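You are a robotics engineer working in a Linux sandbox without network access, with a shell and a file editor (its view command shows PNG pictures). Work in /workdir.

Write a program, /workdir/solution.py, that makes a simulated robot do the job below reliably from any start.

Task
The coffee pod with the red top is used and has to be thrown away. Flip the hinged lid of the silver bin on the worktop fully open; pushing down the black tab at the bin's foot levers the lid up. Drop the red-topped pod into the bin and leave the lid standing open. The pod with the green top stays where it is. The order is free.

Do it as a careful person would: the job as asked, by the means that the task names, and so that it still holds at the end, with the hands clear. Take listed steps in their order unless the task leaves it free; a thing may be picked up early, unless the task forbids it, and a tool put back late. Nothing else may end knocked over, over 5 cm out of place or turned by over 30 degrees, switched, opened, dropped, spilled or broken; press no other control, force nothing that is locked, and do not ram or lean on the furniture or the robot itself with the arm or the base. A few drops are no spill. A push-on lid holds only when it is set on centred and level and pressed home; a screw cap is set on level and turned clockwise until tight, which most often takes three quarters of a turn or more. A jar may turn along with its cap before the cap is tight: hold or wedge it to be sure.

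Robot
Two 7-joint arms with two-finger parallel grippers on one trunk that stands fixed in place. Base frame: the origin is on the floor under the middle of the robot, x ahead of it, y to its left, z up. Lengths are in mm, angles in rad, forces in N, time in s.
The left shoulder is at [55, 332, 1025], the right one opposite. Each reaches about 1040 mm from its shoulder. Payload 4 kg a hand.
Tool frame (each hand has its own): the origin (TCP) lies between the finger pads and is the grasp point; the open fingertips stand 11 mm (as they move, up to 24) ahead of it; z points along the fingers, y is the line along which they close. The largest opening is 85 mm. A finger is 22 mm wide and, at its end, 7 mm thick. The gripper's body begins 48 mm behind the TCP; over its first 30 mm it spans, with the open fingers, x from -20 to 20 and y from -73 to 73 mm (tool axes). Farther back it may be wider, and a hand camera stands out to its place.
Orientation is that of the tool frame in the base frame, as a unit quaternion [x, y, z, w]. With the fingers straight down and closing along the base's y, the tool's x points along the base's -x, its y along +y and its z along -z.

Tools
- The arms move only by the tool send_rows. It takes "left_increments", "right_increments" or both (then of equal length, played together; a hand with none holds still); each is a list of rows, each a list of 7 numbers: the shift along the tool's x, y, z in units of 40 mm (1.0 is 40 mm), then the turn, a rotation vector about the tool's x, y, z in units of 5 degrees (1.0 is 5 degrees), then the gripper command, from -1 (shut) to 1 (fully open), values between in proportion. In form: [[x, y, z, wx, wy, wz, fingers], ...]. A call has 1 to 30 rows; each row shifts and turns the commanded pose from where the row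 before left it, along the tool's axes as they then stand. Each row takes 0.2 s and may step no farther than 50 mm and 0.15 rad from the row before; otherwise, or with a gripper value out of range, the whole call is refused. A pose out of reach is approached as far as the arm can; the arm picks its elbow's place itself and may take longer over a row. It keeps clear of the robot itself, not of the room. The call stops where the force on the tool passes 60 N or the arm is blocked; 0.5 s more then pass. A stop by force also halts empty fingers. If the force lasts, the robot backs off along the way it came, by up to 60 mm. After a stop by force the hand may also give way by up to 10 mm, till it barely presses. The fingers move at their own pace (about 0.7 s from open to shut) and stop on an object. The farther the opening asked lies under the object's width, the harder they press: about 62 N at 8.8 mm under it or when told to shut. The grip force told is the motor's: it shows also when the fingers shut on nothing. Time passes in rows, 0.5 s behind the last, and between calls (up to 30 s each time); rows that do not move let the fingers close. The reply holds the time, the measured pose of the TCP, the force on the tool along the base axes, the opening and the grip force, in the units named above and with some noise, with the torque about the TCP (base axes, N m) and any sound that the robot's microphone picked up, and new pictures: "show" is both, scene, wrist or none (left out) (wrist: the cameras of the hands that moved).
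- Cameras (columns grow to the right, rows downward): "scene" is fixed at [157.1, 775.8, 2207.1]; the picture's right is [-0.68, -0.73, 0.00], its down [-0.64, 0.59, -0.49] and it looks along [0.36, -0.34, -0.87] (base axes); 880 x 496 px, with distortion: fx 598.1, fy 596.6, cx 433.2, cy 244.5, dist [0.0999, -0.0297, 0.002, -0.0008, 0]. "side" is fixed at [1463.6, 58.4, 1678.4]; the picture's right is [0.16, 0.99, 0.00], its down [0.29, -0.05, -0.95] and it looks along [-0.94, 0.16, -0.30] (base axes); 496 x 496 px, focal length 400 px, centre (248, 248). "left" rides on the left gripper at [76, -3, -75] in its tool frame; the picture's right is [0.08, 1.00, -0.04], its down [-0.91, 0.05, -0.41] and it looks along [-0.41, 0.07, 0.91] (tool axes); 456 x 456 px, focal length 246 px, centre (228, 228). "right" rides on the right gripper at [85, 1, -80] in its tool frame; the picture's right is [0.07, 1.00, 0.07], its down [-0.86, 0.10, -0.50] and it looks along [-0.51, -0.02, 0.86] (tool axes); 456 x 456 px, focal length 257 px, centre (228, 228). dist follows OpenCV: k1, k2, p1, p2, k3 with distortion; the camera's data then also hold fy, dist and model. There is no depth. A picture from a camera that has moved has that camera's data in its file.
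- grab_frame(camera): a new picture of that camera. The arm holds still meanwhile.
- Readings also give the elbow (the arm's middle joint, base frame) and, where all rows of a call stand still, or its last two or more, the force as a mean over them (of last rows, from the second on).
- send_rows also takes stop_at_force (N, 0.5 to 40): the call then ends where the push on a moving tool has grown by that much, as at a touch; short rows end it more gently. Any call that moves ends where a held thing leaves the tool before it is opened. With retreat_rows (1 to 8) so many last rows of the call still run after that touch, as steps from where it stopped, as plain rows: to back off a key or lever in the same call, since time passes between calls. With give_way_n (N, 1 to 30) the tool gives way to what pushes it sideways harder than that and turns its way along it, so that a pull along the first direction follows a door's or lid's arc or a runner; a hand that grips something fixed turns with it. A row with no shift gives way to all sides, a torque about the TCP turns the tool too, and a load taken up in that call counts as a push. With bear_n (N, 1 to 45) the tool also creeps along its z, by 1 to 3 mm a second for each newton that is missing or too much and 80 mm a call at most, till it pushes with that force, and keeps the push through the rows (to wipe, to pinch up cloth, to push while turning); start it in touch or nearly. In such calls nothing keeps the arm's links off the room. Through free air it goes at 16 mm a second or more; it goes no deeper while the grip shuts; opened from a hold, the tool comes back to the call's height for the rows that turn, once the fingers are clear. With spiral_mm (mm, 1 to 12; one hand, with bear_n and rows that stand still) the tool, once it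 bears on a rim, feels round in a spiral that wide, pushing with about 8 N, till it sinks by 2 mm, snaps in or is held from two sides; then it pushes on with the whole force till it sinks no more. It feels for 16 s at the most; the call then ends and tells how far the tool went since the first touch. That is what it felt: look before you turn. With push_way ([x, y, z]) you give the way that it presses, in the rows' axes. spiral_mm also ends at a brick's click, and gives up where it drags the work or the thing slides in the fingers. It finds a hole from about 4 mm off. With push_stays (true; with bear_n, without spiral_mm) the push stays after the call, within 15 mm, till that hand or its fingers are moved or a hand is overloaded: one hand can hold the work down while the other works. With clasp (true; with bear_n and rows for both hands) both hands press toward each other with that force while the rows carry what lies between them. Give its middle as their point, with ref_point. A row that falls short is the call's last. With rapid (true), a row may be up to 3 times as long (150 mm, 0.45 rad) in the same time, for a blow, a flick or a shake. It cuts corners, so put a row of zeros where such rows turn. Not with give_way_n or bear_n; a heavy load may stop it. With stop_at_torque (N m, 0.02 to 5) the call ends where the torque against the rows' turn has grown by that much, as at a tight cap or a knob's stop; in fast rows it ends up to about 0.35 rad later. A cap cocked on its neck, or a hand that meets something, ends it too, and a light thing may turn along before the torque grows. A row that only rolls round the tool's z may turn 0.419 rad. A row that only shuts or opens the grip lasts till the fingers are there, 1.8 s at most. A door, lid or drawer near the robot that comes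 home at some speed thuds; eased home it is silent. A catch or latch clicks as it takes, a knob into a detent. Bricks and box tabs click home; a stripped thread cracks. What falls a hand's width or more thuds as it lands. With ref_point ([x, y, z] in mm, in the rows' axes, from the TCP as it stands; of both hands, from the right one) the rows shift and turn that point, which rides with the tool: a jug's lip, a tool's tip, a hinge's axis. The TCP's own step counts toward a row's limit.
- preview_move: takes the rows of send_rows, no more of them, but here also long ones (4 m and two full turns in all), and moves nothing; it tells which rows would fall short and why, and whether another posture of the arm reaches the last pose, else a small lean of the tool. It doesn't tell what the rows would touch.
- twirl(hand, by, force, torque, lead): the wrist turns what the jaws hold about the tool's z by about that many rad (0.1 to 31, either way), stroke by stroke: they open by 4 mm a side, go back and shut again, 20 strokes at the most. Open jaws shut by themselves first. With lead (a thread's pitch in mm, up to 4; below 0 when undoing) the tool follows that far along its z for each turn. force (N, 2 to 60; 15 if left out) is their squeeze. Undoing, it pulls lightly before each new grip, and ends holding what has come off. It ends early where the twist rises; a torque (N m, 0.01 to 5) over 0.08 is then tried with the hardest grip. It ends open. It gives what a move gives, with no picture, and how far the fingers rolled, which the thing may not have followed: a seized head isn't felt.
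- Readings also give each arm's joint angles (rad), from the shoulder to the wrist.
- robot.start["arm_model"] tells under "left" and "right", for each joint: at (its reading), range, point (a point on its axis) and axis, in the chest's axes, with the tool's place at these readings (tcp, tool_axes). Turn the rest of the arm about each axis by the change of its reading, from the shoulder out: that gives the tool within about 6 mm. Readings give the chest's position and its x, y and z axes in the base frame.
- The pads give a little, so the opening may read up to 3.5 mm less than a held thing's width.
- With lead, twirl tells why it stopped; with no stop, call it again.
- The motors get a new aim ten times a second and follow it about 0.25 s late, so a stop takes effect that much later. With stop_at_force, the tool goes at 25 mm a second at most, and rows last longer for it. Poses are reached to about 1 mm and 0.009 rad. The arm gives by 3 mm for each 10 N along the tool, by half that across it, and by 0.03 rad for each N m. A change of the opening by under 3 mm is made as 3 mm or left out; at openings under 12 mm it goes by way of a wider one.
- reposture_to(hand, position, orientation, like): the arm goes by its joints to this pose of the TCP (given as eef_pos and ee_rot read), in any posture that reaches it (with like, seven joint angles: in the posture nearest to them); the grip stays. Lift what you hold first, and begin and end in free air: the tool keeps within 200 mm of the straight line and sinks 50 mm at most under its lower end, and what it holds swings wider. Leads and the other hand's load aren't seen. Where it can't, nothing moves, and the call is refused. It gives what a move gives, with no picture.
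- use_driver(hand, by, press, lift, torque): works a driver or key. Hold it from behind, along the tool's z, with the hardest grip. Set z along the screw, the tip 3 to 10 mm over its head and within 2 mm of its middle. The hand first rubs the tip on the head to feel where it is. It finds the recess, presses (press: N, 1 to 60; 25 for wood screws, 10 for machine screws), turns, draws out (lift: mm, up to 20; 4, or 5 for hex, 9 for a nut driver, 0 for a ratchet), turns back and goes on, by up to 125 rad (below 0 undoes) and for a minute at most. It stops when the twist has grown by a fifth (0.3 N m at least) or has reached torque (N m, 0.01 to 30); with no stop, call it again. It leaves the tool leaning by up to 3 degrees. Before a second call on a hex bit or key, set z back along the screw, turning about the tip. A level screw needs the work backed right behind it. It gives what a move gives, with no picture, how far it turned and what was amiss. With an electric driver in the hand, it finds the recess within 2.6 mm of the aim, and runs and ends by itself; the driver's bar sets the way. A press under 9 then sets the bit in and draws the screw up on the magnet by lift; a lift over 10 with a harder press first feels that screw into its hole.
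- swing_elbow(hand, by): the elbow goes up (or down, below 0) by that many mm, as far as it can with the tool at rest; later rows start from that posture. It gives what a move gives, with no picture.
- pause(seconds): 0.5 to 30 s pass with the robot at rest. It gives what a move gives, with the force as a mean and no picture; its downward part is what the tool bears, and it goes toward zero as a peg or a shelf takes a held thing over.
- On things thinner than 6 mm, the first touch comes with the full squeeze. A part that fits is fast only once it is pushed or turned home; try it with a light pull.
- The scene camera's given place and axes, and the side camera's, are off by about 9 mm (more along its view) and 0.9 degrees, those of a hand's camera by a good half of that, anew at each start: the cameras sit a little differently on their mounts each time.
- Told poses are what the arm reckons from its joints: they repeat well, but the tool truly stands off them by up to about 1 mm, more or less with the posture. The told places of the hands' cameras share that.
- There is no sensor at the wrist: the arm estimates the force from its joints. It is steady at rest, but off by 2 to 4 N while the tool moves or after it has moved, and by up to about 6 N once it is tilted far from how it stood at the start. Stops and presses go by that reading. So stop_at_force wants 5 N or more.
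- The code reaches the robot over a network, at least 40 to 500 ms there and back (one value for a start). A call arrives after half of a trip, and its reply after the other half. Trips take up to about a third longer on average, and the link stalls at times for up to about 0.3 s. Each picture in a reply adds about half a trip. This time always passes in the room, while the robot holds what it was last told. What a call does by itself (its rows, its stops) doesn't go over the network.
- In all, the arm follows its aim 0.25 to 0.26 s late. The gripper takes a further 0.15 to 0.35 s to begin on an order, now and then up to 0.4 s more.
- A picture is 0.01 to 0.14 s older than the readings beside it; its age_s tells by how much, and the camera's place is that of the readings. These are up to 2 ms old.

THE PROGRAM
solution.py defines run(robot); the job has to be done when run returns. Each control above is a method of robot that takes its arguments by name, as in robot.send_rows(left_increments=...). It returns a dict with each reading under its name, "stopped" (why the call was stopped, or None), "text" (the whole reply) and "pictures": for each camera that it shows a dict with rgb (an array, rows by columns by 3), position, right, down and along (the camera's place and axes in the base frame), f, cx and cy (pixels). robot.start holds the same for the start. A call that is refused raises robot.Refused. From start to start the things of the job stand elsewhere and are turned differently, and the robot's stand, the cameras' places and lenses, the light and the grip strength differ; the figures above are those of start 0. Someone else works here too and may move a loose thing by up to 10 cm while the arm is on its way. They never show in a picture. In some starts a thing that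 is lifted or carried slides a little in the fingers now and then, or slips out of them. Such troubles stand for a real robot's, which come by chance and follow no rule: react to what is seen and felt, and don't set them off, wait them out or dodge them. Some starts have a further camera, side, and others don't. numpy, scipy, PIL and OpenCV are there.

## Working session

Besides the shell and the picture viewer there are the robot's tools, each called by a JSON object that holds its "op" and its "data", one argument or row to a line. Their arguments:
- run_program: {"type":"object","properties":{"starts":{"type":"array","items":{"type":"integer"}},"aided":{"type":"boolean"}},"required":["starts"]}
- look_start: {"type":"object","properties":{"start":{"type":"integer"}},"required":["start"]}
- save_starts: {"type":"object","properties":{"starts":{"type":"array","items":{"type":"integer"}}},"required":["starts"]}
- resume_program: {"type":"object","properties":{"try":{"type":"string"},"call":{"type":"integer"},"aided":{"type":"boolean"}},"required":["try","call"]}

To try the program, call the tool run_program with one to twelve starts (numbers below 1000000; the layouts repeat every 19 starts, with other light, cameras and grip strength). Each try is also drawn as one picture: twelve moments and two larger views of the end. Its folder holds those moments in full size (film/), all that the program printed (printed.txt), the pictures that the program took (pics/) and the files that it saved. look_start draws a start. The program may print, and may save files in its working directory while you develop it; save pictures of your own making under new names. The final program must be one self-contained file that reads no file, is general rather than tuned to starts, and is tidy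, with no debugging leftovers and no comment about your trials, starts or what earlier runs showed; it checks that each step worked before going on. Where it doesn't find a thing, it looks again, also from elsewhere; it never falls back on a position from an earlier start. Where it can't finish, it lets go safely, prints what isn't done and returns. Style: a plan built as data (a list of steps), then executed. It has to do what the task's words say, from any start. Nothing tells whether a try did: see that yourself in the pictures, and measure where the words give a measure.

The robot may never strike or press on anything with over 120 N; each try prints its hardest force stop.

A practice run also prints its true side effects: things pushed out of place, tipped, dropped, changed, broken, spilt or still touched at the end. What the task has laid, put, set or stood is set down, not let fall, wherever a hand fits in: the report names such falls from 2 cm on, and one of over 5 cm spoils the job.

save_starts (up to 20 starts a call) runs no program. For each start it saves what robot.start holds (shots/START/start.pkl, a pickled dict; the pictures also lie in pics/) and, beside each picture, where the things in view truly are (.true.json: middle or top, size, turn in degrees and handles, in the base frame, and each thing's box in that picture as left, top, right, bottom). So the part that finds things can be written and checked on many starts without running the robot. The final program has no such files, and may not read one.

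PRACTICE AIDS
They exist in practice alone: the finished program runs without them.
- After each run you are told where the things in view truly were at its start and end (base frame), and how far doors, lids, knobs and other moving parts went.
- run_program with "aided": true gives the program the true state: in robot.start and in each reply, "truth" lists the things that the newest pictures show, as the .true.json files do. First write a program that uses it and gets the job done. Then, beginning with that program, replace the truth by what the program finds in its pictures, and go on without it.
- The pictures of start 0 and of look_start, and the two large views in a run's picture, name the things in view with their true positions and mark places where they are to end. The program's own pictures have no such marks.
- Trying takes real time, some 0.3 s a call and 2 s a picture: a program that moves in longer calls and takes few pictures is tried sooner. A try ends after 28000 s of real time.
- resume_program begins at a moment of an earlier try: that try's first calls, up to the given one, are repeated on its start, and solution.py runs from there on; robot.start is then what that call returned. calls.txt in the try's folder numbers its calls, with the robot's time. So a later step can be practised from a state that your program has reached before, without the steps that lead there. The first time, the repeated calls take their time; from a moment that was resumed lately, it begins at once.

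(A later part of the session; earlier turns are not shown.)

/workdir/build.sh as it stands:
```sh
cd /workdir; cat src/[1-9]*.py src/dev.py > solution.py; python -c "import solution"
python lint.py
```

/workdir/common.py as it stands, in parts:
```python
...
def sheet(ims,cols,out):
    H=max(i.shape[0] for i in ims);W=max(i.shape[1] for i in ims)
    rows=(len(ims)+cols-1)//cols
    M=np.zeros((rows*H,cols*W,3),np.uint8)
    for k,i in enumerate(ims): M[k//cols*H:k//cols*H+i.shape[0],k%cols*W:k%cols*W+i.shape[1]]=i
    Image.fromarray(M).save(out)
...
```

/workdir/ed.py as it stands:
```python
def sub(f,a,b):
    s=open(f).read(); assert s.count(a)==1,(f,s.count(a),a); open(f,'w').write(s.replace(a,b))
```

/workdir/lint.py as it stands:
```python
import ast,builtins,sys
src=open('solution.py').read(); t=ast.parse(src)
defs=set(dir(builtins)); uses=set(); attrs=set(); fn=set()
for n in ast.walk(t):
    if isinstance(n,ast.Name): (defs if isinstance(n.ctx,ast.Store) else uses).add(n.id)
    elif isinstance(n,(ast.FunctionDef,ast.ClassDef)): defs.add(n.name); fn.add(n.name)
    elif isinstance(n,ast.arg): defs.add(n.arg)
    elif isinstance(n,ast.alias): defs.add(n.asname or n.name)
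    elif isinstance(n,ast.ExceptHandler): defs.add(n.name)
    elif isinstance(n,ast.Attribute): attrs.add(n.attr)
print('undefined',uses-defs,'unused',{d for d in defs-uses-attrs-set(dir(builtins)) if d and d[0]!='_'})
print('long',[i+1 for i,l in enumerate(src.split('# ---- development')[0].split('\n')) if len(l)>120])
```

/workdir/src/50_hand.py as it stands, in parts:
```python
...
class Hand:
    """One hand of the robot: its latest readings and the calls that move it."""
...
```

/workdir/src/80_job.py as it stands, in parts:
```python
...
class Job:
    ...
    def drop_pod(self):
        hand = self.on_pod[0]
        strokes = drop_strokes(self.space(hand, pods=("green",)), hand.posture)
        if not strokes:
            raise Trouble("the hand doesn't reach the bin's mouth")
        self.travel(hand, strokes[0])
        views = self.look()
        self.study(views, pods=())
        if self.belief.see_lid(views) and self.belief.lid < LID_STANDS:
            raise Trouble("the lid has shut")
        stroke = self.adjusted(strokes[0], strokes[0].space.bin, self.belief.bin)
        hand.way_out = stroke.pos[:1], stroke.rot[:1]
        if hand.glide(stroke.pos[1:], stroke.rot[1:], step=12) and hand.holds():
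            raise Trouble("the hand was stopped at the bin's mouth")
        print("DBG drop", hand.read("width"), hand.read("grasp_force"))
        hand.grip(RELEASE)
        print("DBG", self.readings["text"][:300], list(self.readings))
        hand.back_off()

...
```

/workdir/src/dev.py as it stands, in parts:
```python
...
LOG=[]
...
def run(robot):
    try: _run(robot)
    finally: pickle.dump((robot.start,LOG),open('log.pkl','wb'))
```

View /workdir/runs/012_start17/film.png

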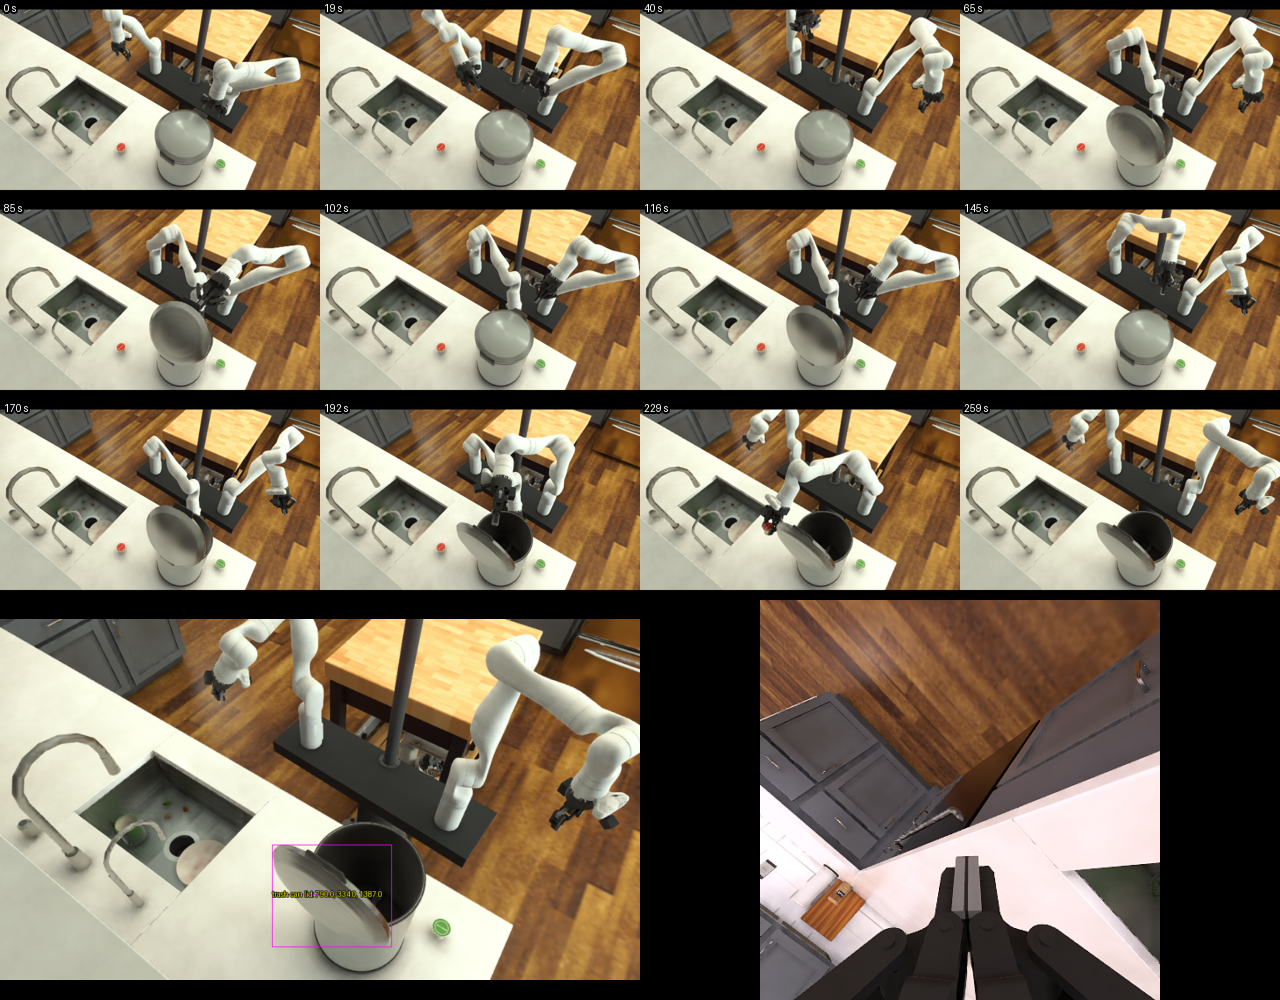

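```bash
cd /workdir && cut -c1-220 runs/012_start17/printed.txt | head -70; ls runs/012_start17 runs/012_start17/pics | head -120; grep -i -n "heard\|thud" runs/012_start17/calls.txt | head
```

```text
   study ['scene', 'side', 'left', 'right'] {'bin'}
   lid True [0.0, 114.0, 22.0]
== find_bin t=0.0 cpu=6.4 bin [641.5 326.2 918.7] 180.8 0.996 sd 7.9 lid 0.0 red [782.6  20.8] ['bin', 'green', 'heading', 'red'] [212.  97. 368. 253.] [None, None, None] 
   travel left [ 369.  309. 1243.] 71 t=11.1 cpu=0.0 
   study ['scene', 'side', 'left'] {'red', 'green', 'bin'}
   travel right [ 504.   44. 1214.] 69 t=18.6 cpu=0.0 
   study ['scene', 'side', 'right'] {'red', 'green', 'bin'}
== inspect_bin t=18.6 cpu=5.3 bin [641.8 328.1 912.3] 180.9 0.997 sd 5.3 lid 0.0 red [783.3  22.1] ['bin', 'green', 'heading', 'red'] [212.  97. 368. 253.] [None, None, None] 
== find_basket t=18.6 cpu=0.3 bin [641.8 328.1 912.3] 180.9 0.997 sd 5.3 lid 0.0 red [783.3  22.1] ['bin', 'green', 'heading', 'red'] [336. 177. 352. 245.] [None, None, None] 
== share_out_work t=18.6 cpu=3.7 bin [641.8 328.1 912.3] 180.9 0.997 sd 5.3 lid 0.0 red [783.3  22.1] ['bin', 'green', 'heading', 'red'] [336. 177. 352. 245.] [('right', 49), ('left', 91), None] 
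   travel left [ 120.  639. 1159.] 171 t=33.2 cpu=0.0 
   travel right [ 476.  330. 1018.] 49 t=51.0 cpu=1.0 
   study ['scene', 'side', 'right'] {'red', 'green', 'bin'}
DBG pedal [ 2.   1.5 -0.6] [2.5 1.1 8.8]
   lid True [68.0, 66.0, 14.0]
== press_pedal t=64.7 cpu=3.1 bin [640.4 329.8 913.2] 180.9 0.995 sd 3.3 lid 68.0 red [782.1  24.7] ['bin', 'green', 'heading', 'red'] [336. 177. 352. 245.] [('right', 49), ('left', 91), None] 
DBG strayed [-0.35  0.21  0.13  0.   -0.28 -0.41  0.  ]
DBG strayed [-0.38  0.23  0.11 -0.   -0.3  -0.43  0.  ]
DBG strayed [-0.33  0.2   0.08 -0.   -0.24 -0.37 -0.02]
DBG strayed [-0.36  0.21  0.08  0.   -0.24 -0.38 -0.05]
   travel left [ 597.  354. 1463.] 95 t=81.7 cpu=0.0 raised
== push_lid t=81.7 cpu=1.2 bin [640.4 329.8 913.2] 180.9 0.995 sd 3.3 lid 68.0 red [782.1  24.7] ['bin', 'green', 'heading', 'red'] [336. 177. 352. 245.] [('right', 49), ('left', 95), None] raised
push_lid: the left arm finds no free way
== let_go t=85.0 cpu=0.0 bin [640.4 329.8 913.2] 180.9 0.995 sd 3.3 lid 0.0 red [782.1  24.7] ['bin', 'green', 'heading', 'red'] [336. 177. 352. 245.] [('right', 49), ('left', 95), None] 
   travel left [ 363.  347. 1234.] 68 t=91.5 cpu=0.1 
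   study ['scene', 'side', 'left'] {'red', 'green', 'bin'}
== inspect_bin t=91.5 cpu=2.6 bin [640.2 329.4 913.3] 181.0 0.995 sd 2.2 lid 0.0 red [781.9  24.7] ['bin', 'green', 'heading', 'red'] [336. 177. 352. 245.] [('right', 49), ('left', 95), None] 
== find_basket t=91.5 cpu=0.6 bin [640.2 329.4 913.3] 181.0 0.995 sd 2.2 lid 0.0 red [781.9  24.7] ['bin', 'green', 'heading', 'red'] [336. 177. 348. 233.] [('right', 49), ('left', 95), None] 
== share_out_work t=91.5 cpu=3.7 bin [640.2 329.4 913.3] 181.0 0.995 sd 2.2 lid 0.0 red [781.9  24.7] ['bin', 'green', 'heading', 'red'] [336. 177. 348. 233.] [('right', 54), ('left', 91), None] 
   travel right [ 477.  330. 1018.] 54 t=102.0 cpu=0.1 
   study ['scene', 'side', 'right'] {'red', 'green', 'bin'}
DBG pedal [ 1.5  0.9 -1.2] [ 0.4 -0.1  9. ]
   lid True [68.5, 57.0, 14.0]
== press_pedal t=115.6 cpu=2.2 bin [640.2 329.4 913.5] 180.9 0.995 sd 2.1 lid 68.5 red [781.8  24.7] ['bin', 'green', 'heading', 'red'] [336. 177. 348. 233.] [('right', 54), ('left', 91), None] 
DBG strayed [-0.4   0.31  0.13  0.   -0.23 -0.5  -0.13]
DBG strayed [-0.46  0.32  0.07 -0.   -0.11 -0.5  -0.27]
DBG strayed [-0.31  0.21  0.04  0.   -0.   -0.31 -0.27]
DBG strayed [-0.42  0.27  0.05 -0.    0.02 -0.37 -0.4 ]
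   travel left [ 596.  354. 1488.] 95 t=131.4 cpu=0.2 raised
== push_lid t=131.4 cpu=1.3 bin [640.2 329.4 913.5] 180.9 0.995 sd 2.1 lid 68.5 red [781.8  24.7] ['bin', 'green', 'heading', 'red'] [336. 177. 348. 233.] [('right', 54), ('left', 95), None] raised
push_lid: the left arm finds no free way
== let_go t=134.1 cpu=0.0 bin [640.2 329.4 913.5] 180.9 0.995 sd 2.1 lid 0.0 red [781.8  24.7] ['bin', 'green', 'heading', 'red'] [336. 177. 348. 233.] [('right', 54), ('left', 95), None] 
   travel left [ 126.  638. 1120.] 164 t=140.8 cpu=0.0 
   travel right [ 368.  261. 1243.] 66 t=144.9 cpu=0.3 
   study ['scene', 'side', 'right'] {'red', 'green', 'bin'}
== inspect_bin t=144.9 cpu=2.8 bin [639.8 330.3 913.2] 181.1 0.992 sd 1.6 lid 0.0 red [781.1  26.7] ['bin', 'green', 'heading', 'red'] [336. 177. 348. 233.] [('right', 54), ('left', 95), None] 
== find_basket t=144.9 cpu=0.8 bin [639.8 330.3 913.2] 181.1 0.992 sd 1.6 lid 0.0 red [781.1  26.7] ['bin', 'green', 'heading', 'red'] [336. 169. 348. 225.] [('right', 54), ('left', 95), None] 
== share_out_work t=144.9 cpu=3.4 bin [639.8 330.3 913.2] 181.1 0.992 sd 1.6 lid 0.0 red [781.1  26.7] ['bin', 'green', 'heading', 'red'] [336. 169. 348. 225.] [('right', 53), ('left', 90), None] 
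   travel right [ 476.  327. 1018.] 53 t=155.9 cpu=0.0 
   study ['scene', 'side', 'right'] {'red', 'green', 'bin'}
DBG pedal [ 0.8  0.6 -1.2] [ 0.5 -2.5 10.9]
   lid True [68.5, 58.0, 14.0]
== press_pedal t=169.5 cpu=2.0 bin [640.  330.8 913.2] 181.1 0.992 sd 1.5 lid 68.5 red [781.2  27.4] ['bin', 'green', 'heading', 'red'] [336. 169. 348. 225.] [('right', 53), ('left', 90), None] 
   travel left [ 624.  327. 1447.] 91 t=179.1 cpu=0.0 
   study ['scene', 'side'] {'bin'}
DBG lid None None [ 0.6 -1.  -0.8] [-1.6 -2.4 -0.4]
== push_lid t=187.4 cpu=1.7 bin [640.  330.7 913.2] 181.1 0.992 sd 1.5 lid 94.0 red [781.3  27.4] ['bin', 'green', 'heading', 'red'] [336. 169. 348. 225.] [('right', 53), ('left', 91), None] 
== let_go t=191.8 cpu=0.0 bin [640.  330.7 913.2] 181.1 0.992 sd 1.5 lid 94.0 red [781.3  27.4] ['bin', 'green', 'heading', 'red'] [336. 169. 348. 225.] [('right', 53), ('left', 91), None] 
   study ['scene', 'side', 'left', 'right'] {'red', 'green', 'bin'}
   lid True [94.0, 59.0, 20.0]
== check_lid t=191.8 cpu=2.4 bin [640.1 330.8 913.3] 181.1 0.992 sd 1.5 lid 94.0 red [781.4  27.5] ['bin', 'green', 'heading', 'red'] [336. 169. 348. 225.] [('right', 53), ('left', 91), None] 
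   study ['scene', 'side'] {'red', 'green', 'bin'}
== find_pod t=191.8 cpu=1.2 bin [640.1 330.8 913.3] 181.1 0.992 sd 1.5 lid 94.0 red [781.4  27.4] ['bin', 'green', 'heading', 'red'] [336. 169. 348. 225.] [('right', 53), ('left', 91), None] 
   travel right [ 347. -504. 1124.] 181 t=208.5 cpu=0.2 
   travel left [ 745.   44. 1022.] 115 t=214.8 cpu=0.7 
   study ['scene', 'side', 'left'] {'red', 'green', 'bin'}
DBG grip 43.019663773066284 46.4 25.3
== pick_up_pod t=225.9 cpu=4.6 bin [641.  330.8 913.5] 181.3 0.994 sd 1.2 lid 94.0 red [783.3  26.7] ['bin', 'green', 'heading', 'red'] [336. 169. 348. 225.] [('right', 53), ('left', 91), ('left', 115)] 
   travel left [ 618.  320. 1324.] 58 t=234.0 cpu=0.2 
   study ['scene', 'side'] {'bin'}
runs/012_start17:
calls.txt
film
film.png
log.pkl
pics
printed.txt
solution.py

runs/012_start17/pics:
000_left.json
000_left.png
000_right.json
000_right.png
000_scene.json
000_scene.png
000_side.json
000_side.png
001_scene.json
001_scene.png
002_side.json
002_side.png
003_left.json
003_left.png
004_right.json
004_right.png
007_scene.json
007_scene.png
008_side.json
008_side.png
009_left.json
009_left.png
012_scene.json
012_scene.png
013_side.json
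013_side.png
014_right.json
014_right.png
030_scene.json
030_scene.png
031_side.json
031_side.png
032_right.json
032_right.png
042_scene.json
042_scene.png
043_side.json
043_side.png
061_scene.json
061_scene.png
062_side.json
062_side.png
063_left.json
063_left.png
067_scene.json
067_scene.png
068_side.json
068_side.png
069_right.json
069_right.png
079_scene.json
079_scene.png
080_side.json
080_side.png
096_scene.json
096_scene.png
097_side.json
097_side.png
098_right.json
098_right.png
101_scene.json
101_scene.png
102_side.json
102_side.png
103_right.json
103_right.png
112_scene.json
112_scene.png
113_side.json
113_side.png
118_scene.json
118_scene.png
119_side.json
119_side.png
125_scene.json
125_scene.png
126_side.json
126_side.png
127_left.json
127_left.png
128_right.json
128_right.png
129_scene.json
129_scene.png
130_side.json
130_side.png
139_scene.json
139_scene.png
140_side.json
140_side.png
141_left.json
141_left.png
150_scene.json
150_scene.png
151_side.json
151_side.png
156_scene.json
156_scene.png
157_side.json
157_side.png
158_left.json
158_left.png
163_scene.json
163_scene.png
164_side.json
164_side.png
165_left.json
165_left.png
166_right.json
166_right.png
```

```bash
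cd /workdir && sed -n '40,60p;78,92p' runs/012_start17/calls.txt | cut -c1-400
```

```text
40 77.2 s reposture_to
41 78.3 s reposture_to
42 79.5 s reposture_to
43 80.6 s reposture_to
44 81.7 s reposture_to
45 85.0 s send_rows
46 88.0 s reposture_to
47 89.5 s reposture_to
48 91.5 s reposture_to
49 91.8 s grab_frame
50 92.3 s grab_frame
51 92.7 s grab_frame
52 100.5 s reposture_to
53 102.0 s reposture_to
54 102.2 s grab_frame
55 102.7 s grab_frame
56 103.1 s grab_frame
57 106.4 s send_rows
58 109.7 s send_rows
59 110.9 s send_rows
60 112.1 s send_rows
78 145.1 s grab_frame
79 145.6 s grab_frame
80 146.0 s grab_frame
81 155.9 s reposture_to
82 156.2 s grab_frame
83 156.7 s grab_frame
84 157.1 s grab_frame
85 160.2 s send_rows
86 163.6 s send_rows
87 164.8 s send_rows
88 166.0 s send_rows
89 167.1 s send_rows
90 168.3 s send_rows
91 169.5 s send_rows
92 169.8 s grab_frame
```

```bash
cd /workdir && python - <<'E'
from common import *
ims=[np.array(Image.open(f).convert('RGB')) for f in ['runs/012_start17/pics/158_left.png','runs/012_start17/pics/141_left.png']+sorted(glob.glob('runs/012_start11/pics/*right.png'))[-3:-1]]
sheet(ims,2,'v/a.png')
E
```

```text
(no output)
```

View /workdir/v/a.png

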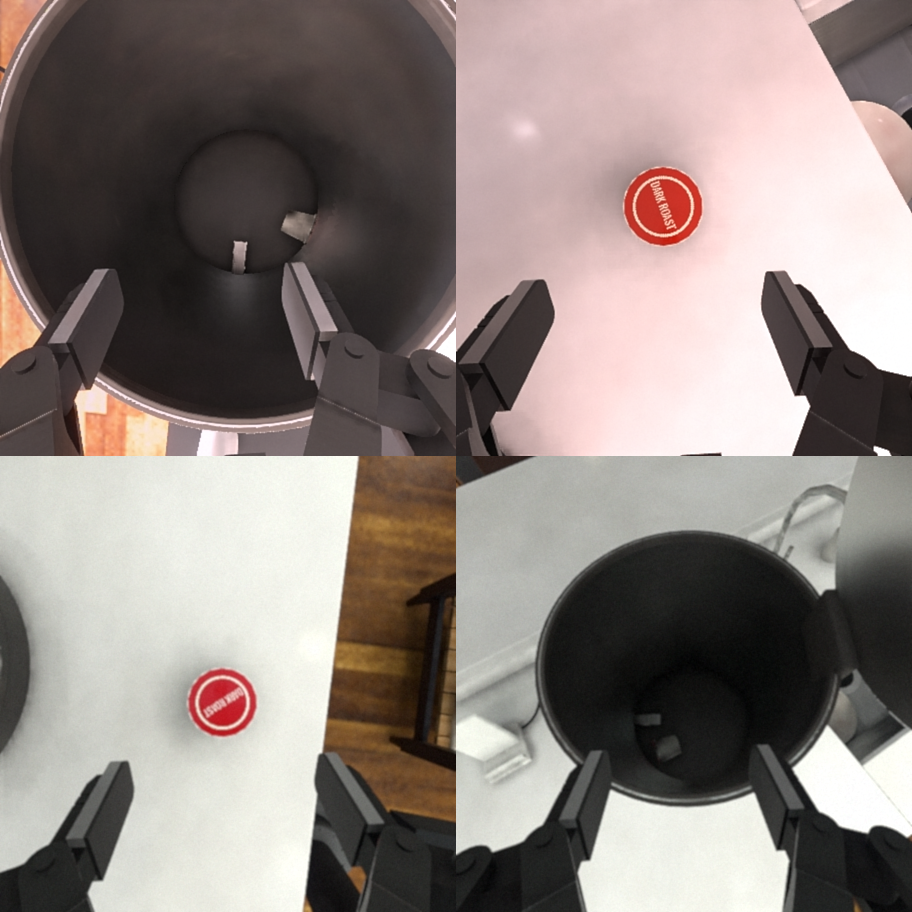

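```bash
cd /workdir && python - <<'E'
from ed import sub
sub('src/dev.py','LOG=[]\n','''LOG=[];MOVES=[]
import builtins
def print(*a):
    with open('dev.txt','a') as f: builtins.print(*a,file=f)
    if not str(a[0]).startswith(('DBG','==','   ')): builtins.print(*a)
_swing=Hand.swing
def _sw(h,q):
    q0=h.posture; r=_swing(h,q); MOVES.append((h.name,q0,q,h.posture,np.array(h.readings[('left' if h.name=='right' else 'right')+'_joint angles']))); return r
Hand.swing=_sw
''')
sub('src/dev.py',"    finally: pickle.dump((robot.start,LOG),open('log.pkl','wb'))","    finally: pickle.dump((robot.start,LOG),open('log.pkl','wb')); pickle.dump(MOVES,open('moves.pkl','wb'))")
sub('src/80_job.py','''print("DBG", self.readings["text"][:300], list(self.readings))''','''print("DBG heard", self.readings.get("heard"))''')
E
sh build.sh
```

```text
undefined set() unused set()
long [1038, 1053, 1217]
```

{"op": "run_program", "data": {
  "starts": [190,191,192,193,194,195,196,197,198,199,200,207]
}}

```text
start 190: the program ran to its end; ended at 154 s after 92 calls; force stops 0; side effects: none; picture: runs/013_start190/film.png
truly, at the start (base frame, mm): trash can lid middle [536.0, 584.0, 1275.0], turned to -0.0 degrees (shut 0.0, open 94.0); dark roast pod middle [589.0, 360.0, 934.0], turned 114.0 degrees; trash can middle [535.0, 583.0, 1085.0], turned 177.0 degrees; house blend pod middle [493.0, 785.0, 934.0], turned -84.0 degrees; trash can pedal middle [543.0, 733.0, 951.0], turned to -0.0 degrees (shut 0.0, open 6.0)
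truly, at the end (base frame, mm): trash can lid middle [529.0, 436.0, 1386.0], turned to 94.0 degrees (shut 0.0, open 94.0); dark roast pod middle [483.0, 638.0, 955.0], turned 51.0 degrees; trash can middle [536.0, 583.0, 1085.0], turned 177.0 degrees; house blend pod middle [493.0, 785.0, 934.0], turned -84.0 degrees
truly, parts that move: trash can lid turns from 0 (shut) to 94 (open) degrees: -0 at the start, -0 to 94 on the way, 94 at the end; trash can pedal turns from 0 (shut) to 6 (open) degrees: -0 at the start, -0 to 6.3 on the way, -0 at the end; filter tap lever turns from 0 (shut) to 60 (open) degrees: 0 at the start, 0 to 0 on the way, 0 at the end
catch_lid: the lid shut before the hand was under it

start 191: the program ran to its end; ended at 163 s after 91 calls; force stops 0; side effects: none; picture: runs/013_start191/film.png
truly, at the start (base frame, mm): trash can lid middle [648.0, 214.0, 1271.0], turned to -0.0 degrees (shut 0.0, open 94.0); dark roast pod middle [912.0, 18.0, 929.0], turned -155.0 degrees; house blend pod middle [437.0, 288.0, 929.0], turned -40.0 degrees; trash can pedal middle [499.0, 209.0, 947.0], turned to -0.0 degrees (shut 0.0, open 6.0); trash can middle [649.0, 214.0, 1080.0], turned -88.0 degrees
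truly, at the end (base frame, mm): trash can lid middle [797.0, 219.0, 1381.0], turned to 94.0 degrees (shut 0.0, open 94.0)
truly, parts that move: trash can lid turns from 0 (shut) to 94 (open) degrees: -0 at the start, -0 to 94 on the way, 94 at the end; trash can pedal turns from 0 (shut) to 6 (open) degrees: -0 at the start, -0 to 6.5 on the way, -0 at the end; peninsula top drawer slides from 0 (shut) to 410 (open) mm: 0 at the start, 0 to 0 on the way, 0 at the end

start 192: the program ran to its end; ended at 171 s after 83 calls; force stops 0; side effects: none; picture: runs/013_start192/film.png
truly, at the start (base frame, mm): trash can lid middle [489.0, 517.0, 1272.0], turned to -0.0 degrees (shut 0.0, open 94.0); dark roast pod middle [703.0, 286.0, 931.0], turned -108.0 degrees; house blend pod middle [436.0, 771.0, 931.0], turned -85.0 degrees; trash can middle [489.0, 518.0, 1082.0], turned 18.0 degrees
truly, at the end (base frame, mm): trash can lid middle [444.0, 659.0, 1383.0], turned to 94.0 degrees (shut 0.0, open 94.0); dark roast pod middle [540.0, 448.0, 953.0], turned -148.0 degrees; trash can top [489.0, 518.0, 933.0], turned 18.0 degrees; trash can middle [489.0, 518.0, 1082.0], turned 18.0 degrees; house blend pod middle [436.0, 771.0, 931.0], turned -85.0 degrees
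truly, parts that move: trash can lid turns from 0 (shut) to 94 (open) degrees: -0 at the start, -0 to 94 on the way, 94 at the end; trash can pedal turns from 0 (shut) to 6 (open) degrees: -0 at the start, -0 to 6.5 on the way, -0 at the end; filter tap lever turns from 0 (shut) to 60 (open) degrees: 0 at the start, 0 to 0 on the way, 0 at the end; kitchen faucet lever turns from 0 (shut) to 60 (open) degrees: 0 at the start, 0 to 0 on the way, 0 at the end

start 193: the program ran to its end; ended at 197 s after 92 calls; force stops 0; side effects: none; picture: runs/013_start193/film.png
truly, at the start (base frame, mm): trash can lid middle [730.0, 80.0, 1283.0], turned to -0.0 degrees (shut 0.0, open 94.0); dark roast pod middle [846.0, -138.0, 942.0], turned 144.0 degrees; house blend pod middle [551.0, 201.0, 942.0], turned -38.0 degrees; trash can pedal middle [761.0, 226.0, 959.0], turned to -0.0 degrees (shut 0.0, open 6.0)
truly, at the end (base frame, mm): trash can lid middle [698.0, -65.0, 1394.0], turned to 94.0 degrees (shut 0.0, open 94.0)
truly, parts that move: trash can lid turns from 0 (shut) to 94 (open) degrees: -0 at the start, -0 to 94 on the way, 94 at the end; trash can pedal turns from 0 (shut) to 6 (open) degrees: -0 at the start, -0 to 6.5 on the way, -0 at the end; peninsula top drawer slides from 0 (shut) to 410 (open) mm: 0 at the start, 0 to 0 on the way, 0 at the end

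start 194: the program ran to its end; ended at 177 s after 92 calls; force stops 0; side effects: pod dark is still touched; picture: runs/013_start194/film.png
truly, at the start (base frame, mm): trash can lid middle [721.0, 66.0, 1284.0], turned to -0.0 degrees (shut 0.0, open 94.0); dark roast pod middle [909.0, -216.0, 943.0], turned 18.0 degrees; house blend pod middle [474.0, 165.0, 943.0], turned -49.0 degrees; trash can pedal middle [675.0, 207.0, 960.0], turned to -0.0 degrees (shut 0.0, open 6.0)
truly, at the end (base frame, mm): trash can lid middle [766.0, -76.0, 1395.0], turned to 94.0 degrees (shut 0.0, open 94.0); dark roast pod middle [702.0, 49.0, 1292.0], turned 43.0 degrees; trash can top [721.0, 65.0, 945.0], turned -162.0 degrees; trash can middle [721.0, 65.0, 1094.0], turned -162.0 degrees; trash can pedal middle [675.0, 207.0, 960.0], turned to -0.0 degrees (shut 0.0, open 6.0)
truly, parts that move: trash can lid turns from 0 (shut) to 94 (open) degrees: -0 at the start, -0 to 94 on the way, 94 at the end; trash can pedal turns from 0 (shut) to 6 (open) degrees: -0 at the start, -0 to 6.5 on the way, -0 at the end; peninsula top drawer slides from 0 (shut) to 410 (open) mm: 0 at the start, 0 to 0 on the way, 0 at the end; filter tap lever turns from 0 (shut) to 60 (open) degrees: 0 at the start, 0 to 0 on the way, 0 at the end
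drop_pod: the lid has shut
drop_pod: the hand doesn't reach the bin's mouth
drop_pod: the hand doesn't reach the bin's mouth
drop_pod: the hand doesn't reach the bin's mouth
drop_pod: the hand doesn't reach the bin's mouth
Not done: the red pod is not in the bin.

start 195: the program ran to its end; ended at 192 s after 113 calls; force stops 0; side effects: none; picture: runs/013_start195/film.png
truly, at the start (base frame, mm): trash can lid middle [749.0, -88.0, 1273.0], turned to -0.0 degrees (shut 0.0, open 94.0); dark roast pod middle [744.0, -412.0, 931.0], turned -178.0 degrees; house blend pod middle [483.0, 83.0, 931.0], turned -52.0 degrees
truly, at the end (base frame, mm): trash can lid middle [733.0, -236.0, 1384.0], turned to 94.0 degrees (shut 0.0, open 94.0); dark roast pod middle [651.0, -256.0, 929.0], turned 77.0 degrees; trash can middle [749.0, -89.0, 1082.0], turned 174.0 degrees; phone charger middle [836.0, 270.0, 968.0], turned -52.0 degrees; trash can pedal middle [766.0, 60.0, 949.0], turned to -0.0 degrees (shut 0.0, open 6.0); house blend pod middle [483.0, 83.0, 931.0], turned -52.0 degrees; filter tap lever middle [1285.0, -276.0, 993.0], turned to 0.0 degrees (shut 0.0, open 60.0)
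truly, parts that move: trash can lid turns from 0 (shut) to 94 (open) degrees: -0 at the start, -0 to 94 on the way, 94 at the end; trash can pedal turns from 0 (shut) to 6 (open) degrees: -0 at the start, -0 to 6.5 on the way, -0 at the end; peninsula top drawer slides from 0 (shut) to 410 (open) mm: 0 at the start, 0 to 0 on the way, 0 at the end; filter tap lever turns from 0 (shut) to 60 (open) degrees: 0 at the start, 0 to 0 on the way, 0 at the end
drop_pod: the pod slipped out of the fingers
find_pod: no picture shows the red pod
find_pod: no picture shows the red pod
Not done: the red pod is not in the bin.

start 196: the program ran to its end; ended at 138 s after 83 calls; force stops 0; side effects: none; picture: runs/013_start196/film.png
truly, at the start (base frame, mm): trash can lid middle [717.0, 156.0, 1279.0], turned to -0.0 degrees (shut 0.0, open 94.0); dark roast pod middle [910.0, -157.0, 937.0], turned -119.0 degrees; house blend pod middle [462.0, 175.0, 937.0], turned -45.0 degrees; trash can pedal middle [597.0, 68.0, 955.0], turned to -0.0 degrees (shut 0.0, open 6.0); trash can middle [718.0, 156.0, 1088.0], turned -54.0 degrees
truly, at the end (base frame, mm): trash can lid middle [837.0, 244.0, 1390.0], turned to 94.0 degrees (shut 0.0, open 94.0)
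truly, parts that move: trash can lid turns from 0 (shut) to 94 (open) degrees: -0 at the start, -0 to 94 on the way, 94 at the end; trash can pedal turns from 0 (shut) to 6 (open) degrees: -0 at the start, -0 to 6.5 on the way, -0 at the end; peninsula top drawer slides from 0 (shut) to 410 (open) mm: 0 at the start, 0 to 0 on the way, 0 at the end

start 197: the program ran to its end; ended at 159 s after 80 calls; force stops 0; side effects: none; picture: runs/013_start197/film.png
truly, at the start (base frame, mm): trash can lid middle [751.0, 15.0, 1269.0], turned to -0.0 degrees (shut 0.0, open 94.0); dark roast pod middle [870.0, -242.0, 927.0], turned 71.0 degrees; house blend pod middle [519.0, 150.0, 927.0], turned -51.0 degrees
truly, at the end (base frame, mm): trash can lid middle [629.0, -70.0, 1379.0], turned to 94.0 degrees (shut 0.0, open 94.0)
truly, parts that move: trash can lid turns from 0 (shut) to 94 (open) degrees: -0 at the start, -0 to 94 on the way, 94 at the end; trash can pedal turns from 0 (shut) to 6 (open) degrees: -0 at the start, -0 to 6 on the way, -0 at the end; peninsula top drawer slides from 0 (shut) to 410 (open) mm: 0 at the start, 0 to 0 on the way, 0 at the end
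share_out_work: no hand reaches the pedal

start 198: the program ran to its end; ended at 141 s after 76 calls; force stops 0; side effects: none; picture: runs/013_start198/film.png
truly, at the start (base frame, mm): trash can lid middle [663.0, 132.0, 1278.0], turned to -0.0 degrees (shut 0.0, open 94.0); dark roast pod middle [652.0, -278.0, 936.0], turned -25.0 degrees; house blend pod middle [549.0, 328.0, 936.0], turned -95.0 degrees; trash can pedal middle [517.0, 161.0, 953.0], turned to -0.0 degrees (shut 0.0, open 6.0); trash can middle [664.0, 132.0, 1087.0], turned -101.0 degrees
truly, at the end (base frame, mm): trash can lid middle [810.0, 103.0, 1388.0], turned to 94.0 degrees (shut 0.0, open 94.0)
truly, parts that move: trash can lid turns from 0 (shut) to 94 (open) degrees: -0 at the start, -0 to 94 on the way, 94 at the end; trash can pedal turns from 0 (shut) to 6 (open) degrees: -0 at the start, -0 to 6.5 on the way, -0 at the end; peninsula top drawer slides from 0 (shut) to 410 (open) mm: 0 at the start, 0 to 0 on the way, 0 at the end; filter tap lever turns from 0 (shut) to 60 (open) degrees: 0 at the start, 0 to 0 on the way, 0 at the end

start 199: the program ran to its end; ended at 166 s after 91 calls; force stops 0; side effects: none; picture: runs/013_start199/film.png
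truly, at the start (base frame, mm): trash can lid middle [539.0, -462.0, 1269.0], turned to -0.0 degrees (shut 0.0, open 94.0); dark roast pod middle [440.0, -843.0, 927.0], turned -12.0 degrees; trash can middle [540.0, -463.0, 1078.0], turned -136.0 degrees; trash can pedal middle [436.0, -355.0, 945.0], turned to -0.0 degrees (shut 0.0, open 6.0)
truly, at the end (base frame, mm): trash can lid middle [642.0, -569.0, 1380.0], turned to 94.0 degrees (shut 0.0, open 94.0); trash can pedal middle [436.0, -355.0, 945.0], turned to -0.0 degrees (shut 0.0, open 6.0)
truly, parts that move: trash can lid turns from 0 (shut) to 94 (open) degrees: -0 at the start, -0 to 94 on the way, 94 at the end; trash can pedal turns from 0 (shut) to 6 (open) degrees: -0 at the start, -0 to 6.5 on the way, -0 at the end; peninsula top drawer slides from 0 (shut) to 410 (open) mm: 0 at the start, 0 to 0 on the way, 0 at the end

start 200: the program ran to its end; ended at 163 s after 87 calls; force stops 0; side effects: none; picture: runs/013_start200/film.png
truly, at the start (base frame, mm): trash can lid middle [708.0, 117.0, 1272.0], turned to -0.0 degrees (shut 0.0, open 94.0); dark roast pod middle [910.0, -140.0, 931.0], turned 70.0 degrees; house blend pod middle [467.0, 248.0, 931.0], turned -45.0 degrees; trash can middle [707.0, 118.0, 1082.0], turned 37.0 degrees
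truly, at the end (base frame, mm): trash can lid middle [618.0, 236.0, 1383.0], turned to 94.0 degrees (shut 0.0, open 94.0); dark roast pod middle [709.0, 27.0, 955.0], turned -56.0 degrees
truly, parts that move: trash can lid turns from 0 (shut) to 94 (open) degrees: -0 at the start, -0 to 94 on the way, 94 at the end; trash can pedal turns from 0 (shut) to 6 (open) degrees: -0 at the start, -0 to 6.5 on the way, -0 at the end; filter tap lever turns from 0 (shut) to 60 (open) degrees: 0 at the start, 0 to 0 on the way, 0 at the end

start 207: the program ran to its end; ended at 150 s after 92 calls; force stops 0; side effects: none; picture: runs/013_start207/film.png
truly, at the start (base frame, mm): trash can lid middle [641.0, 330.0, 1276.0], turned to -0.0 degrees (shut 0.0, open 94.0); dark roast pod middle [785.0, 25.0, 934.0], turned 174.0 degrees; trash can pedal middle [492.0, 327.0, 952.0], turned to -0.0 degrees (shut 0.0, open 6.0); house blend pod middle [521.0, 512.0, 934.0], turned -87.0 degrees; trash can middle [642.0, 330.0, 1085.0], turned -89.0 degrees
truly, at the end (base frame, mm): trash can lid middle [790.0, 334.0, 1387.0], turned to 94.0 degrees (shut 0.0, open 94.0); dark roast pod middle [640.0, 390.0, 956.0], turned -154.0 degrees; trash can top [642.0, 330.0, 937.0], turned -89.0 degrees; house blend pod middle [521.0, 512.0, 934.0], turned -87.0 degrees
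truly, parts that move: trash can lid turns from 0 (shut) to 94 (open) degrees: -0 at the start, -0 to 94 on the way, 94 at the end; trash can pedal turns from 0 (shut) to 6 (open) degrees: -0 at the start, -0 to 6.5 on the way, -0 at the end; peninsula top drawer slides from 0 (shut) to 410 (open) mm: 0 at the start, 0 to 0 on the way, 0 at the end; filter tap lever turns from 0 (shut) to 60 (open) degrees: 0 at the start, 0 to 0 on the way, 0 at the end
```

```bash
cd /workdir; for d in runs/013*; do echo $d; grep -h "DBG\|   lid" $d/dev.txt | cut -c1-150 | tr '\n' '|' | sed 's/DBG//g; s/  */ /g'; echo; done
```

```text
runs/013_start190
 lid True [1.0, 106.0, 31.0]| pedal [ 0.4 -0.4 -5.1] [ 0. -1.6 9.9]| lid True [57.5, 95.0, 18.0]| lid True [1.0, 105.0, 30.0]| pedal [-0.1 -0.7 -4.2] [-0.9 -2.9 9. ]| lid True [65.5, 91.0, 26.0]| lid True [13.5, 122.0, 45.0]| lid None None [ 0.5 0.9 -0. ] [-0.6 3.2 1.5]| lid True [94.5, 96.0, 38.0]| grip 42.832493182874835 46.0 17.3| refused it found no way there; nothing moved [-2.14 -0.07 -1.7 0.55 -0.24 1.27 0.17] [-1.48 0.28 -1.28 0.71 0.12 1.29 0.14]| lid True [92.5, 91.0, 35.0]| drop 46.0 17.4| heard thud| lid True [94.0, 102.0, 41.0]|
runs/013_start191
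 lid True [1.0, 95.0, 32.0]| pedal [0.3 0.4 0.1] [ 0.1 -0.9 9.9]| lid True [64.5, 29.0, 15.0]| lid None None [-1.2 0.1 -0.3] [-4.1 -2.2 2.4]| lid True [93.0, 41.0, 9.0]| grip 42.99851355415883 46.3 4.3| grip 38.99851355415883 46.3 19.4| lid True [93.5, 40.0, 10.0]| drop 46.3 19.8| heard thud| lid True [93.5, 39.0, 3.0]|
runs/013_start192
 lid True [0.5, 125.0, 28.0]| pedal [-0.1 1.2 -2.9] [-0.9 -1.3 9.3]| lid True [68.5, 71.0, 7.0]| lid None None [0.5 0.2 0.1] [ 0.9 -1. -2.1]| lid True [94.0, 88.0, 25.0]| grip 42.85156180553681 46.0 20.7| lid True [94.0, 69.0, 26.0]| drop 46.0 20.9| heard thud| lid True [94.0, 73.0, 14.0]|
runs/013_start193
 lid True [0.0, 90.0, 6.0]| pedal [ 0.4 -0. 1.4] [-0.4 0.9 11.6]| lid True [68.5, 128.0, 37.0]| lid None None [ 0.5 0.3 -0. ] [1.4 3.1 2.2]| lid True [95.0, 109.0, 19.0]| grip 43.3112006469396 46.0 16.5| lid True [94.0, 106.0, 16.0]| drop 46.0 15.7| heard thud| lid True [94.0, 98.0, 14.0]|
runs/013_start194
 lid True [1.5000000000000002, 126.0, 6.0]| pedal [-0.3 -0.2 -2.5] [2.4 1.2 9.4]| lid False [0.0, 75.0, 81.0]| lid None None [ 0.6 -0.2 0.4] [-2.1 2.2 -3.3]| lid True [93.5, 91.0, 78.0]| grip 42.69248077340663 44.4 56.7| lid True [0.0, 88.0, 78.0]|
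runs/013_start195
 lid True [0.5, 101.0, 23.0]| pedal [-0.4 -1.2 -4.3] [-2.5 1.5 10.5]| lid True [69.5, 122.0, 69.0]| lid None None [-0.5 0.2 -0.1] [-5.5 -1.9 -0.5]| lid True [95.0, 115.0, 21.0]| grip 42.65705428334273 44.4 3.7| grip 38.65705428334273 44.4 22.6|
runs/013_start196
 lid True [1.5000000000000002, 100.0, -4.0]| pedal [ 0.1 -0.1 2.4] [ 1.9 -3.3 6.8]| lid True [68.5, 81.0, 33.0]| lid None None [-0.1 -0.2 0.2] [ 2.3 3.6 -1.3]| lid True [94.0, 102.0, 30.0]| grip 43.09028808197303 45.9 20.1| lid True [94.0, 79.0, 38.0]| drop 45.9 20.5| heard thud| lid True [94.0, 85.0, 35.0]|
runs/013_start197
 lid True [1.0, 111.0, 33.0]| pedal [ 0.2 -0.4 -1.7] [-4.1 1.3 8.9]| lid True [61.50000000000001, 87.0, 43.0]| lid True [14.500000000000002, 104.0, 61.0]| lid None None [ 0.1 -0.4 -0.4] [ 0.6 0.3 -0.1]| lid True [94.0, 102.0, 42.0]| grip 42.13319041757313 46.4 18.7| lid True [94.0, 78.0, 59.0]| drop 46.0 17.3| heard thud| lid True [94.0, 81.0, 48.0]|
runs/013_start198
 lid True [0.0, 115.0, 18.0]| pedal [ 0.7 -0.7 1.6] [-0.3 2.6 11.7]| lid True [69.5, 127.0, 19.0]| strayed [-0.04 -0.17 -0.33 0. 0.25 0.22 0.02]| lid None None [-0.2 -0.3 -0.6] [-0.9 1.4 4.3]| lid True [94.0, 116.0, 10.0]| grip 42.666843596915164 46.0 17.6| lid True [94.0, 110.0, 14.0]| drop 46.0 17.7| heard thud| lid True [94.0, 107.0, 7.0]|
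runs/013_start199
 lid True [1.0, 58.0, 22.0]| pedal [ 0.9 -0.1 -0.1] [-1.7 3.1 8.3]| lid True [68.5, 108.0, 34.0]| lid None None [-0.6 0.2 -0.3] [0.1 0.1 1.3]| lid True [94.0, 94.0, -3.0]| grip 43.18268281835316 46.0 19.5| lid True [94.0, 77.0, 4.0]| drop 46.0 20.8| heard thud| lid True [94.0, 85.0, 2.0]|
runs/013_start200
 lid True [0.0, 114.0, 46.0]| pedal [-0.1 0.1 0.4] [-2.5 3.4 10. ]| lid True [68.5, 103.0, 8.0]| lid None None [ 0.3 -0.4 0.1] [-0.3 2.3 2. ]| lid True [94.0, 85.0, 4.0]| grip 42.8588829168903 44.8 18.4| lid True [94.0, 84.0, 13.0]| drop 44.8 17.8| heard thud| lid True [94.0, 84.0, 13.0]|
runs/013_start207
 lid True [0.0, 140.0, 37.0]| pedal [0.8 0.4 0.7] [ 2.1 -1.3 11.8]| lid True [68.5, 115.0, 4.0]| lid None None [ 0.9 0.7 -1. ] [-0.3 -3.1 -4. ]| lid True [94.5, 103.0, 46.0]| grip 43.19569328764299 46.1 17.8| lid True [94.0, 112.0, 40.0]| drop 46.1 17.5| heard thud| lid True [94.0, 117.0, 33.0]|
```

View /workdir/runs/013_start195/film.png

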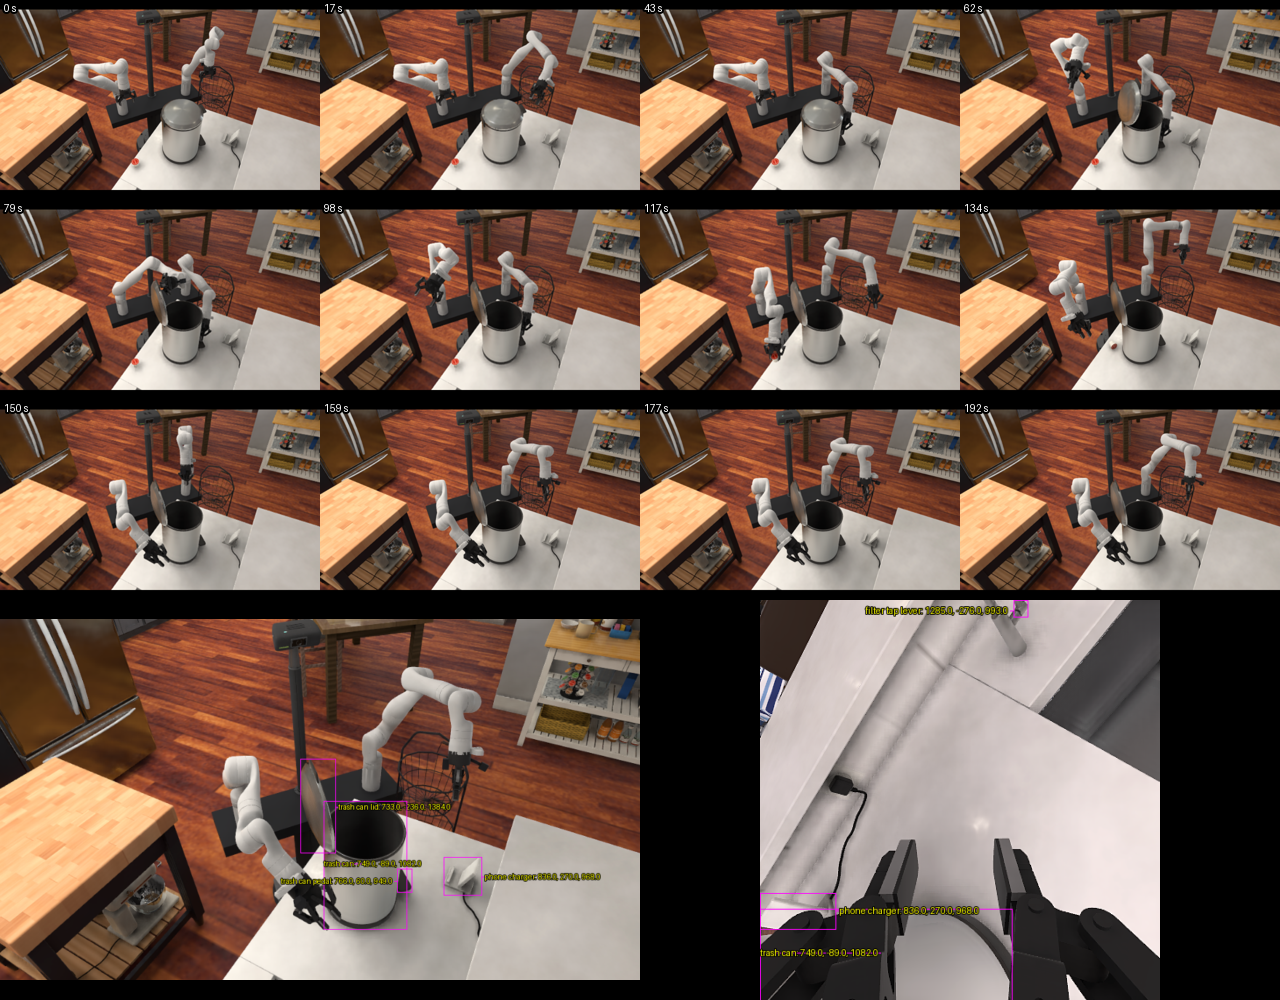

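```bash
cd /workdir && cut -c1-130 runs/013_start195/dev.txt | tail -n 42; sed -n '55,80p' runs/013_start195/calls.txt; ls runs/013_start195/pics/*.png | tail -n 44 | xargs -n1 basename | tr '\n' ' '
```

```text
== check_lid t=83.3 cpu=2.5 bin [748.1 -86.3 913.6] 83.7 0.993 sd 3.1 lid 95.0 red [ 742.5 -407.7] ['bin', 'green', 'heading', 're
   study ['scene', 'side'] {'red', 'green', 'bin'}
== find_pod t=83.3 cpu=1.3 bin [748.1 -86.4 913.6] 83.7 0.993 sd 3.1 lid 95.0 red [ 742.5 -407.8] ['bin', 'green', 'heading', 'red
   travel right [ 714. -390. 1025.] 107 t=101.5 cpu=0.4 
   study ['scene', 'side', 'right'] {'red', 'green', 'bin'}
DBG grip 42.65705428334273 44.4 3.7
DBG grip 38.65705428334273 44.4 22.6
== pick_up_pod t=113.0 cpu=4.2 bin [748.9 -87.8 911.9] 83.7 0.996 sd 2.1 lid 95.0 red [ 743.4 -410.3] ['bin', 'green', 'heading', 
   travel left [ 254.  568. 1162.] 181 t=123.6 cpu=0.1 
   travel right [ 797. -396. 1138.] 52 t=125.3 cpu=1.9 raised
== drop_pod t=125.3 cpu=2.5 bin [748.9 -87.8 911.9] 83.7 0.996 sd 2.1 lid 95.0 red [ 743.4 -410.3] ['bin', 'green', 'heading', 're
drop_pod: the pod slipped out of the fingers
== let_go t=125.3 cpu=0.0 bin [748.9 -87.8 911.9] 83.7 0.996 sd 2.1 lid 95.0 red [ 743.4 -410.3] ['bin', 'green', 'heading', 'red'
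   study ['scene', 'side'] {'green', 'bin'}
   travel right [ 644. -465. 1196.] 68 t=129.7 cpu=0.0 
   study ['scene', 'side', 'right'] {'bin'}
   travel right [ 699. -432. 1193.] 69 t=133.8 cpu=0.0 
   study ['scene', 'side', 'right'] {'bin'}
   travel right [ 909. -281. 1112.] 24 t=141.5 cpu=0.0 
   study ['scene', 'side', 'right'] {'bin'}
   travel left [ 445.   75. 1206.] 66 t=150.7 cpu=0.3 
   study ['scene', 'side', 'left'] {'green', 'bin'}
   travel left [ 687.  279. 1201.] 63 t=158.8 cpu=0.0 
   study ['scene', 'side', 'left'] {'green', 'bin'}
== find_pod t=158.8 cpu=14.1 bin [749.3 -88.5 910.3] 83.6 0.997 sd 1.4 lid 95.0 red [ 743.9 -411. ] ['bin', 'green', 'heading', 'r
find_pod: no picture shows the red pod
== let_go t=158.8 cpu=0.0 bin [749.3 -88.5 910.3] 83.6 0.997 sd 1.4 lid 95.0 red [ 743.9 -411. ] ['bin', 'green', 'heading', 'red'
   study ['scene', 'side'] {'bin'}
   travel right [ 652. -488. 1189.] 69 t=166.4 cpu=0.0 
   study ['scene', 'side', 'right'] {'bin'}
   travel right [ 698. -458. 1181.] 69 t=170.6 cpu=0.0 
   study ['scene', 'side', 'right'] {'bin'}
   travel right [ 904. -275. 1123.] 29 t=177.4 cpu=0.0 
   study ['scene', 'side', 'right'] {'bin'}
   travel left [ 358.   90. 1173.] 66 t=183.8 cpu=0.0 
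   study ['scene', 'side', 'left'] {'green', 'bin'}
   travel left [ 678.  307. 1193.] 66 t=191.5 cpu=0.0 
   study ['scene', 'side', 'left'] {'bin'}
== find_pod t=191.5 cpu=13.9 bin [749.5 -89.  909.3] 83.6 0.996 sd 1.1 lid 95.0 red [ 744.1 -411.1] ['bin', 'green', 'heading', 'r
find_pod: no picture shows the red pod
== let_go t=191.5 cpu=0.0 bin [749.5 -89.  909.3] 83.6 0.996 sd 1.1 lid 95.0 red [ 744.1 -411.1] ['bin', 'green', 'heading', 'red'
Not done: the red pod is not in the bin.
55 107.8 s send_rows
56 110.0 s send_rows
57 111.2 s send_rows
58 113.0 s send_rows
59 117.4 s reposture_to
60 119.5 s reposture_to
61 121.2 s reposture_to
62 123.6 s reposture_to
63 125.3 s reposture_to
64 125.4 s grab_frame
65 125.5 s grab_frame
66 129.7 s reposture_to
67 129.8 s grab_frame
68 129.9 s grab_frame
69 130.0 s grab_frame
70 133.8 s reposture_to
71 133.8 s grab_frame
72 133.9 s grab_frame
73 134.1 s grab_frame
74 139.2 s reposture_to
75 140.3 s reposture_to
76 141.5 s reposture_to
77 141.5 s grab_frame
78 141.7 s grab_frame
79 141.8 s grab_frame
80 146.7 s reposture_to
042_side.png 048_scene.png 049_side.png 050_left.png 051_right.png 052_scene.png 053_side.png 062_scene.png 063_side.png 064_right.png 077_scene.png 078_side.png 080_scene.png 081_side.png 082_right.png 084_scene.png 085_side.png 086_right.png 091_scene.png 092_side.png 093_right.png 098_scene.png 099_side.png 100_left.png 103_scene.png 104_side.png 105_left.png 106_scene.png 107_side.png 109_scene.png 110_side.png 111_right.png 113_scene.png 114_side.png 115_right.png 118_scene.png 119_side.png 120_right.png 122_scene.png 123_side.png 124_left.png 127_scene.png 128_side.png 129_left.png 
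```

```bash
cd /workdir && python - <<'E'
from common import *
ims=[np.array(Image.open('runs/013_start195/pics/'+f+'.png').convert('RGB')) for f in ['064_right','082_right','086_right','078_side','111_right','077_scene']]
ims[5]=ims[5][:,200:696]
sheet(ims,3,'v/a.png')
E
```

```text
(no output)
```

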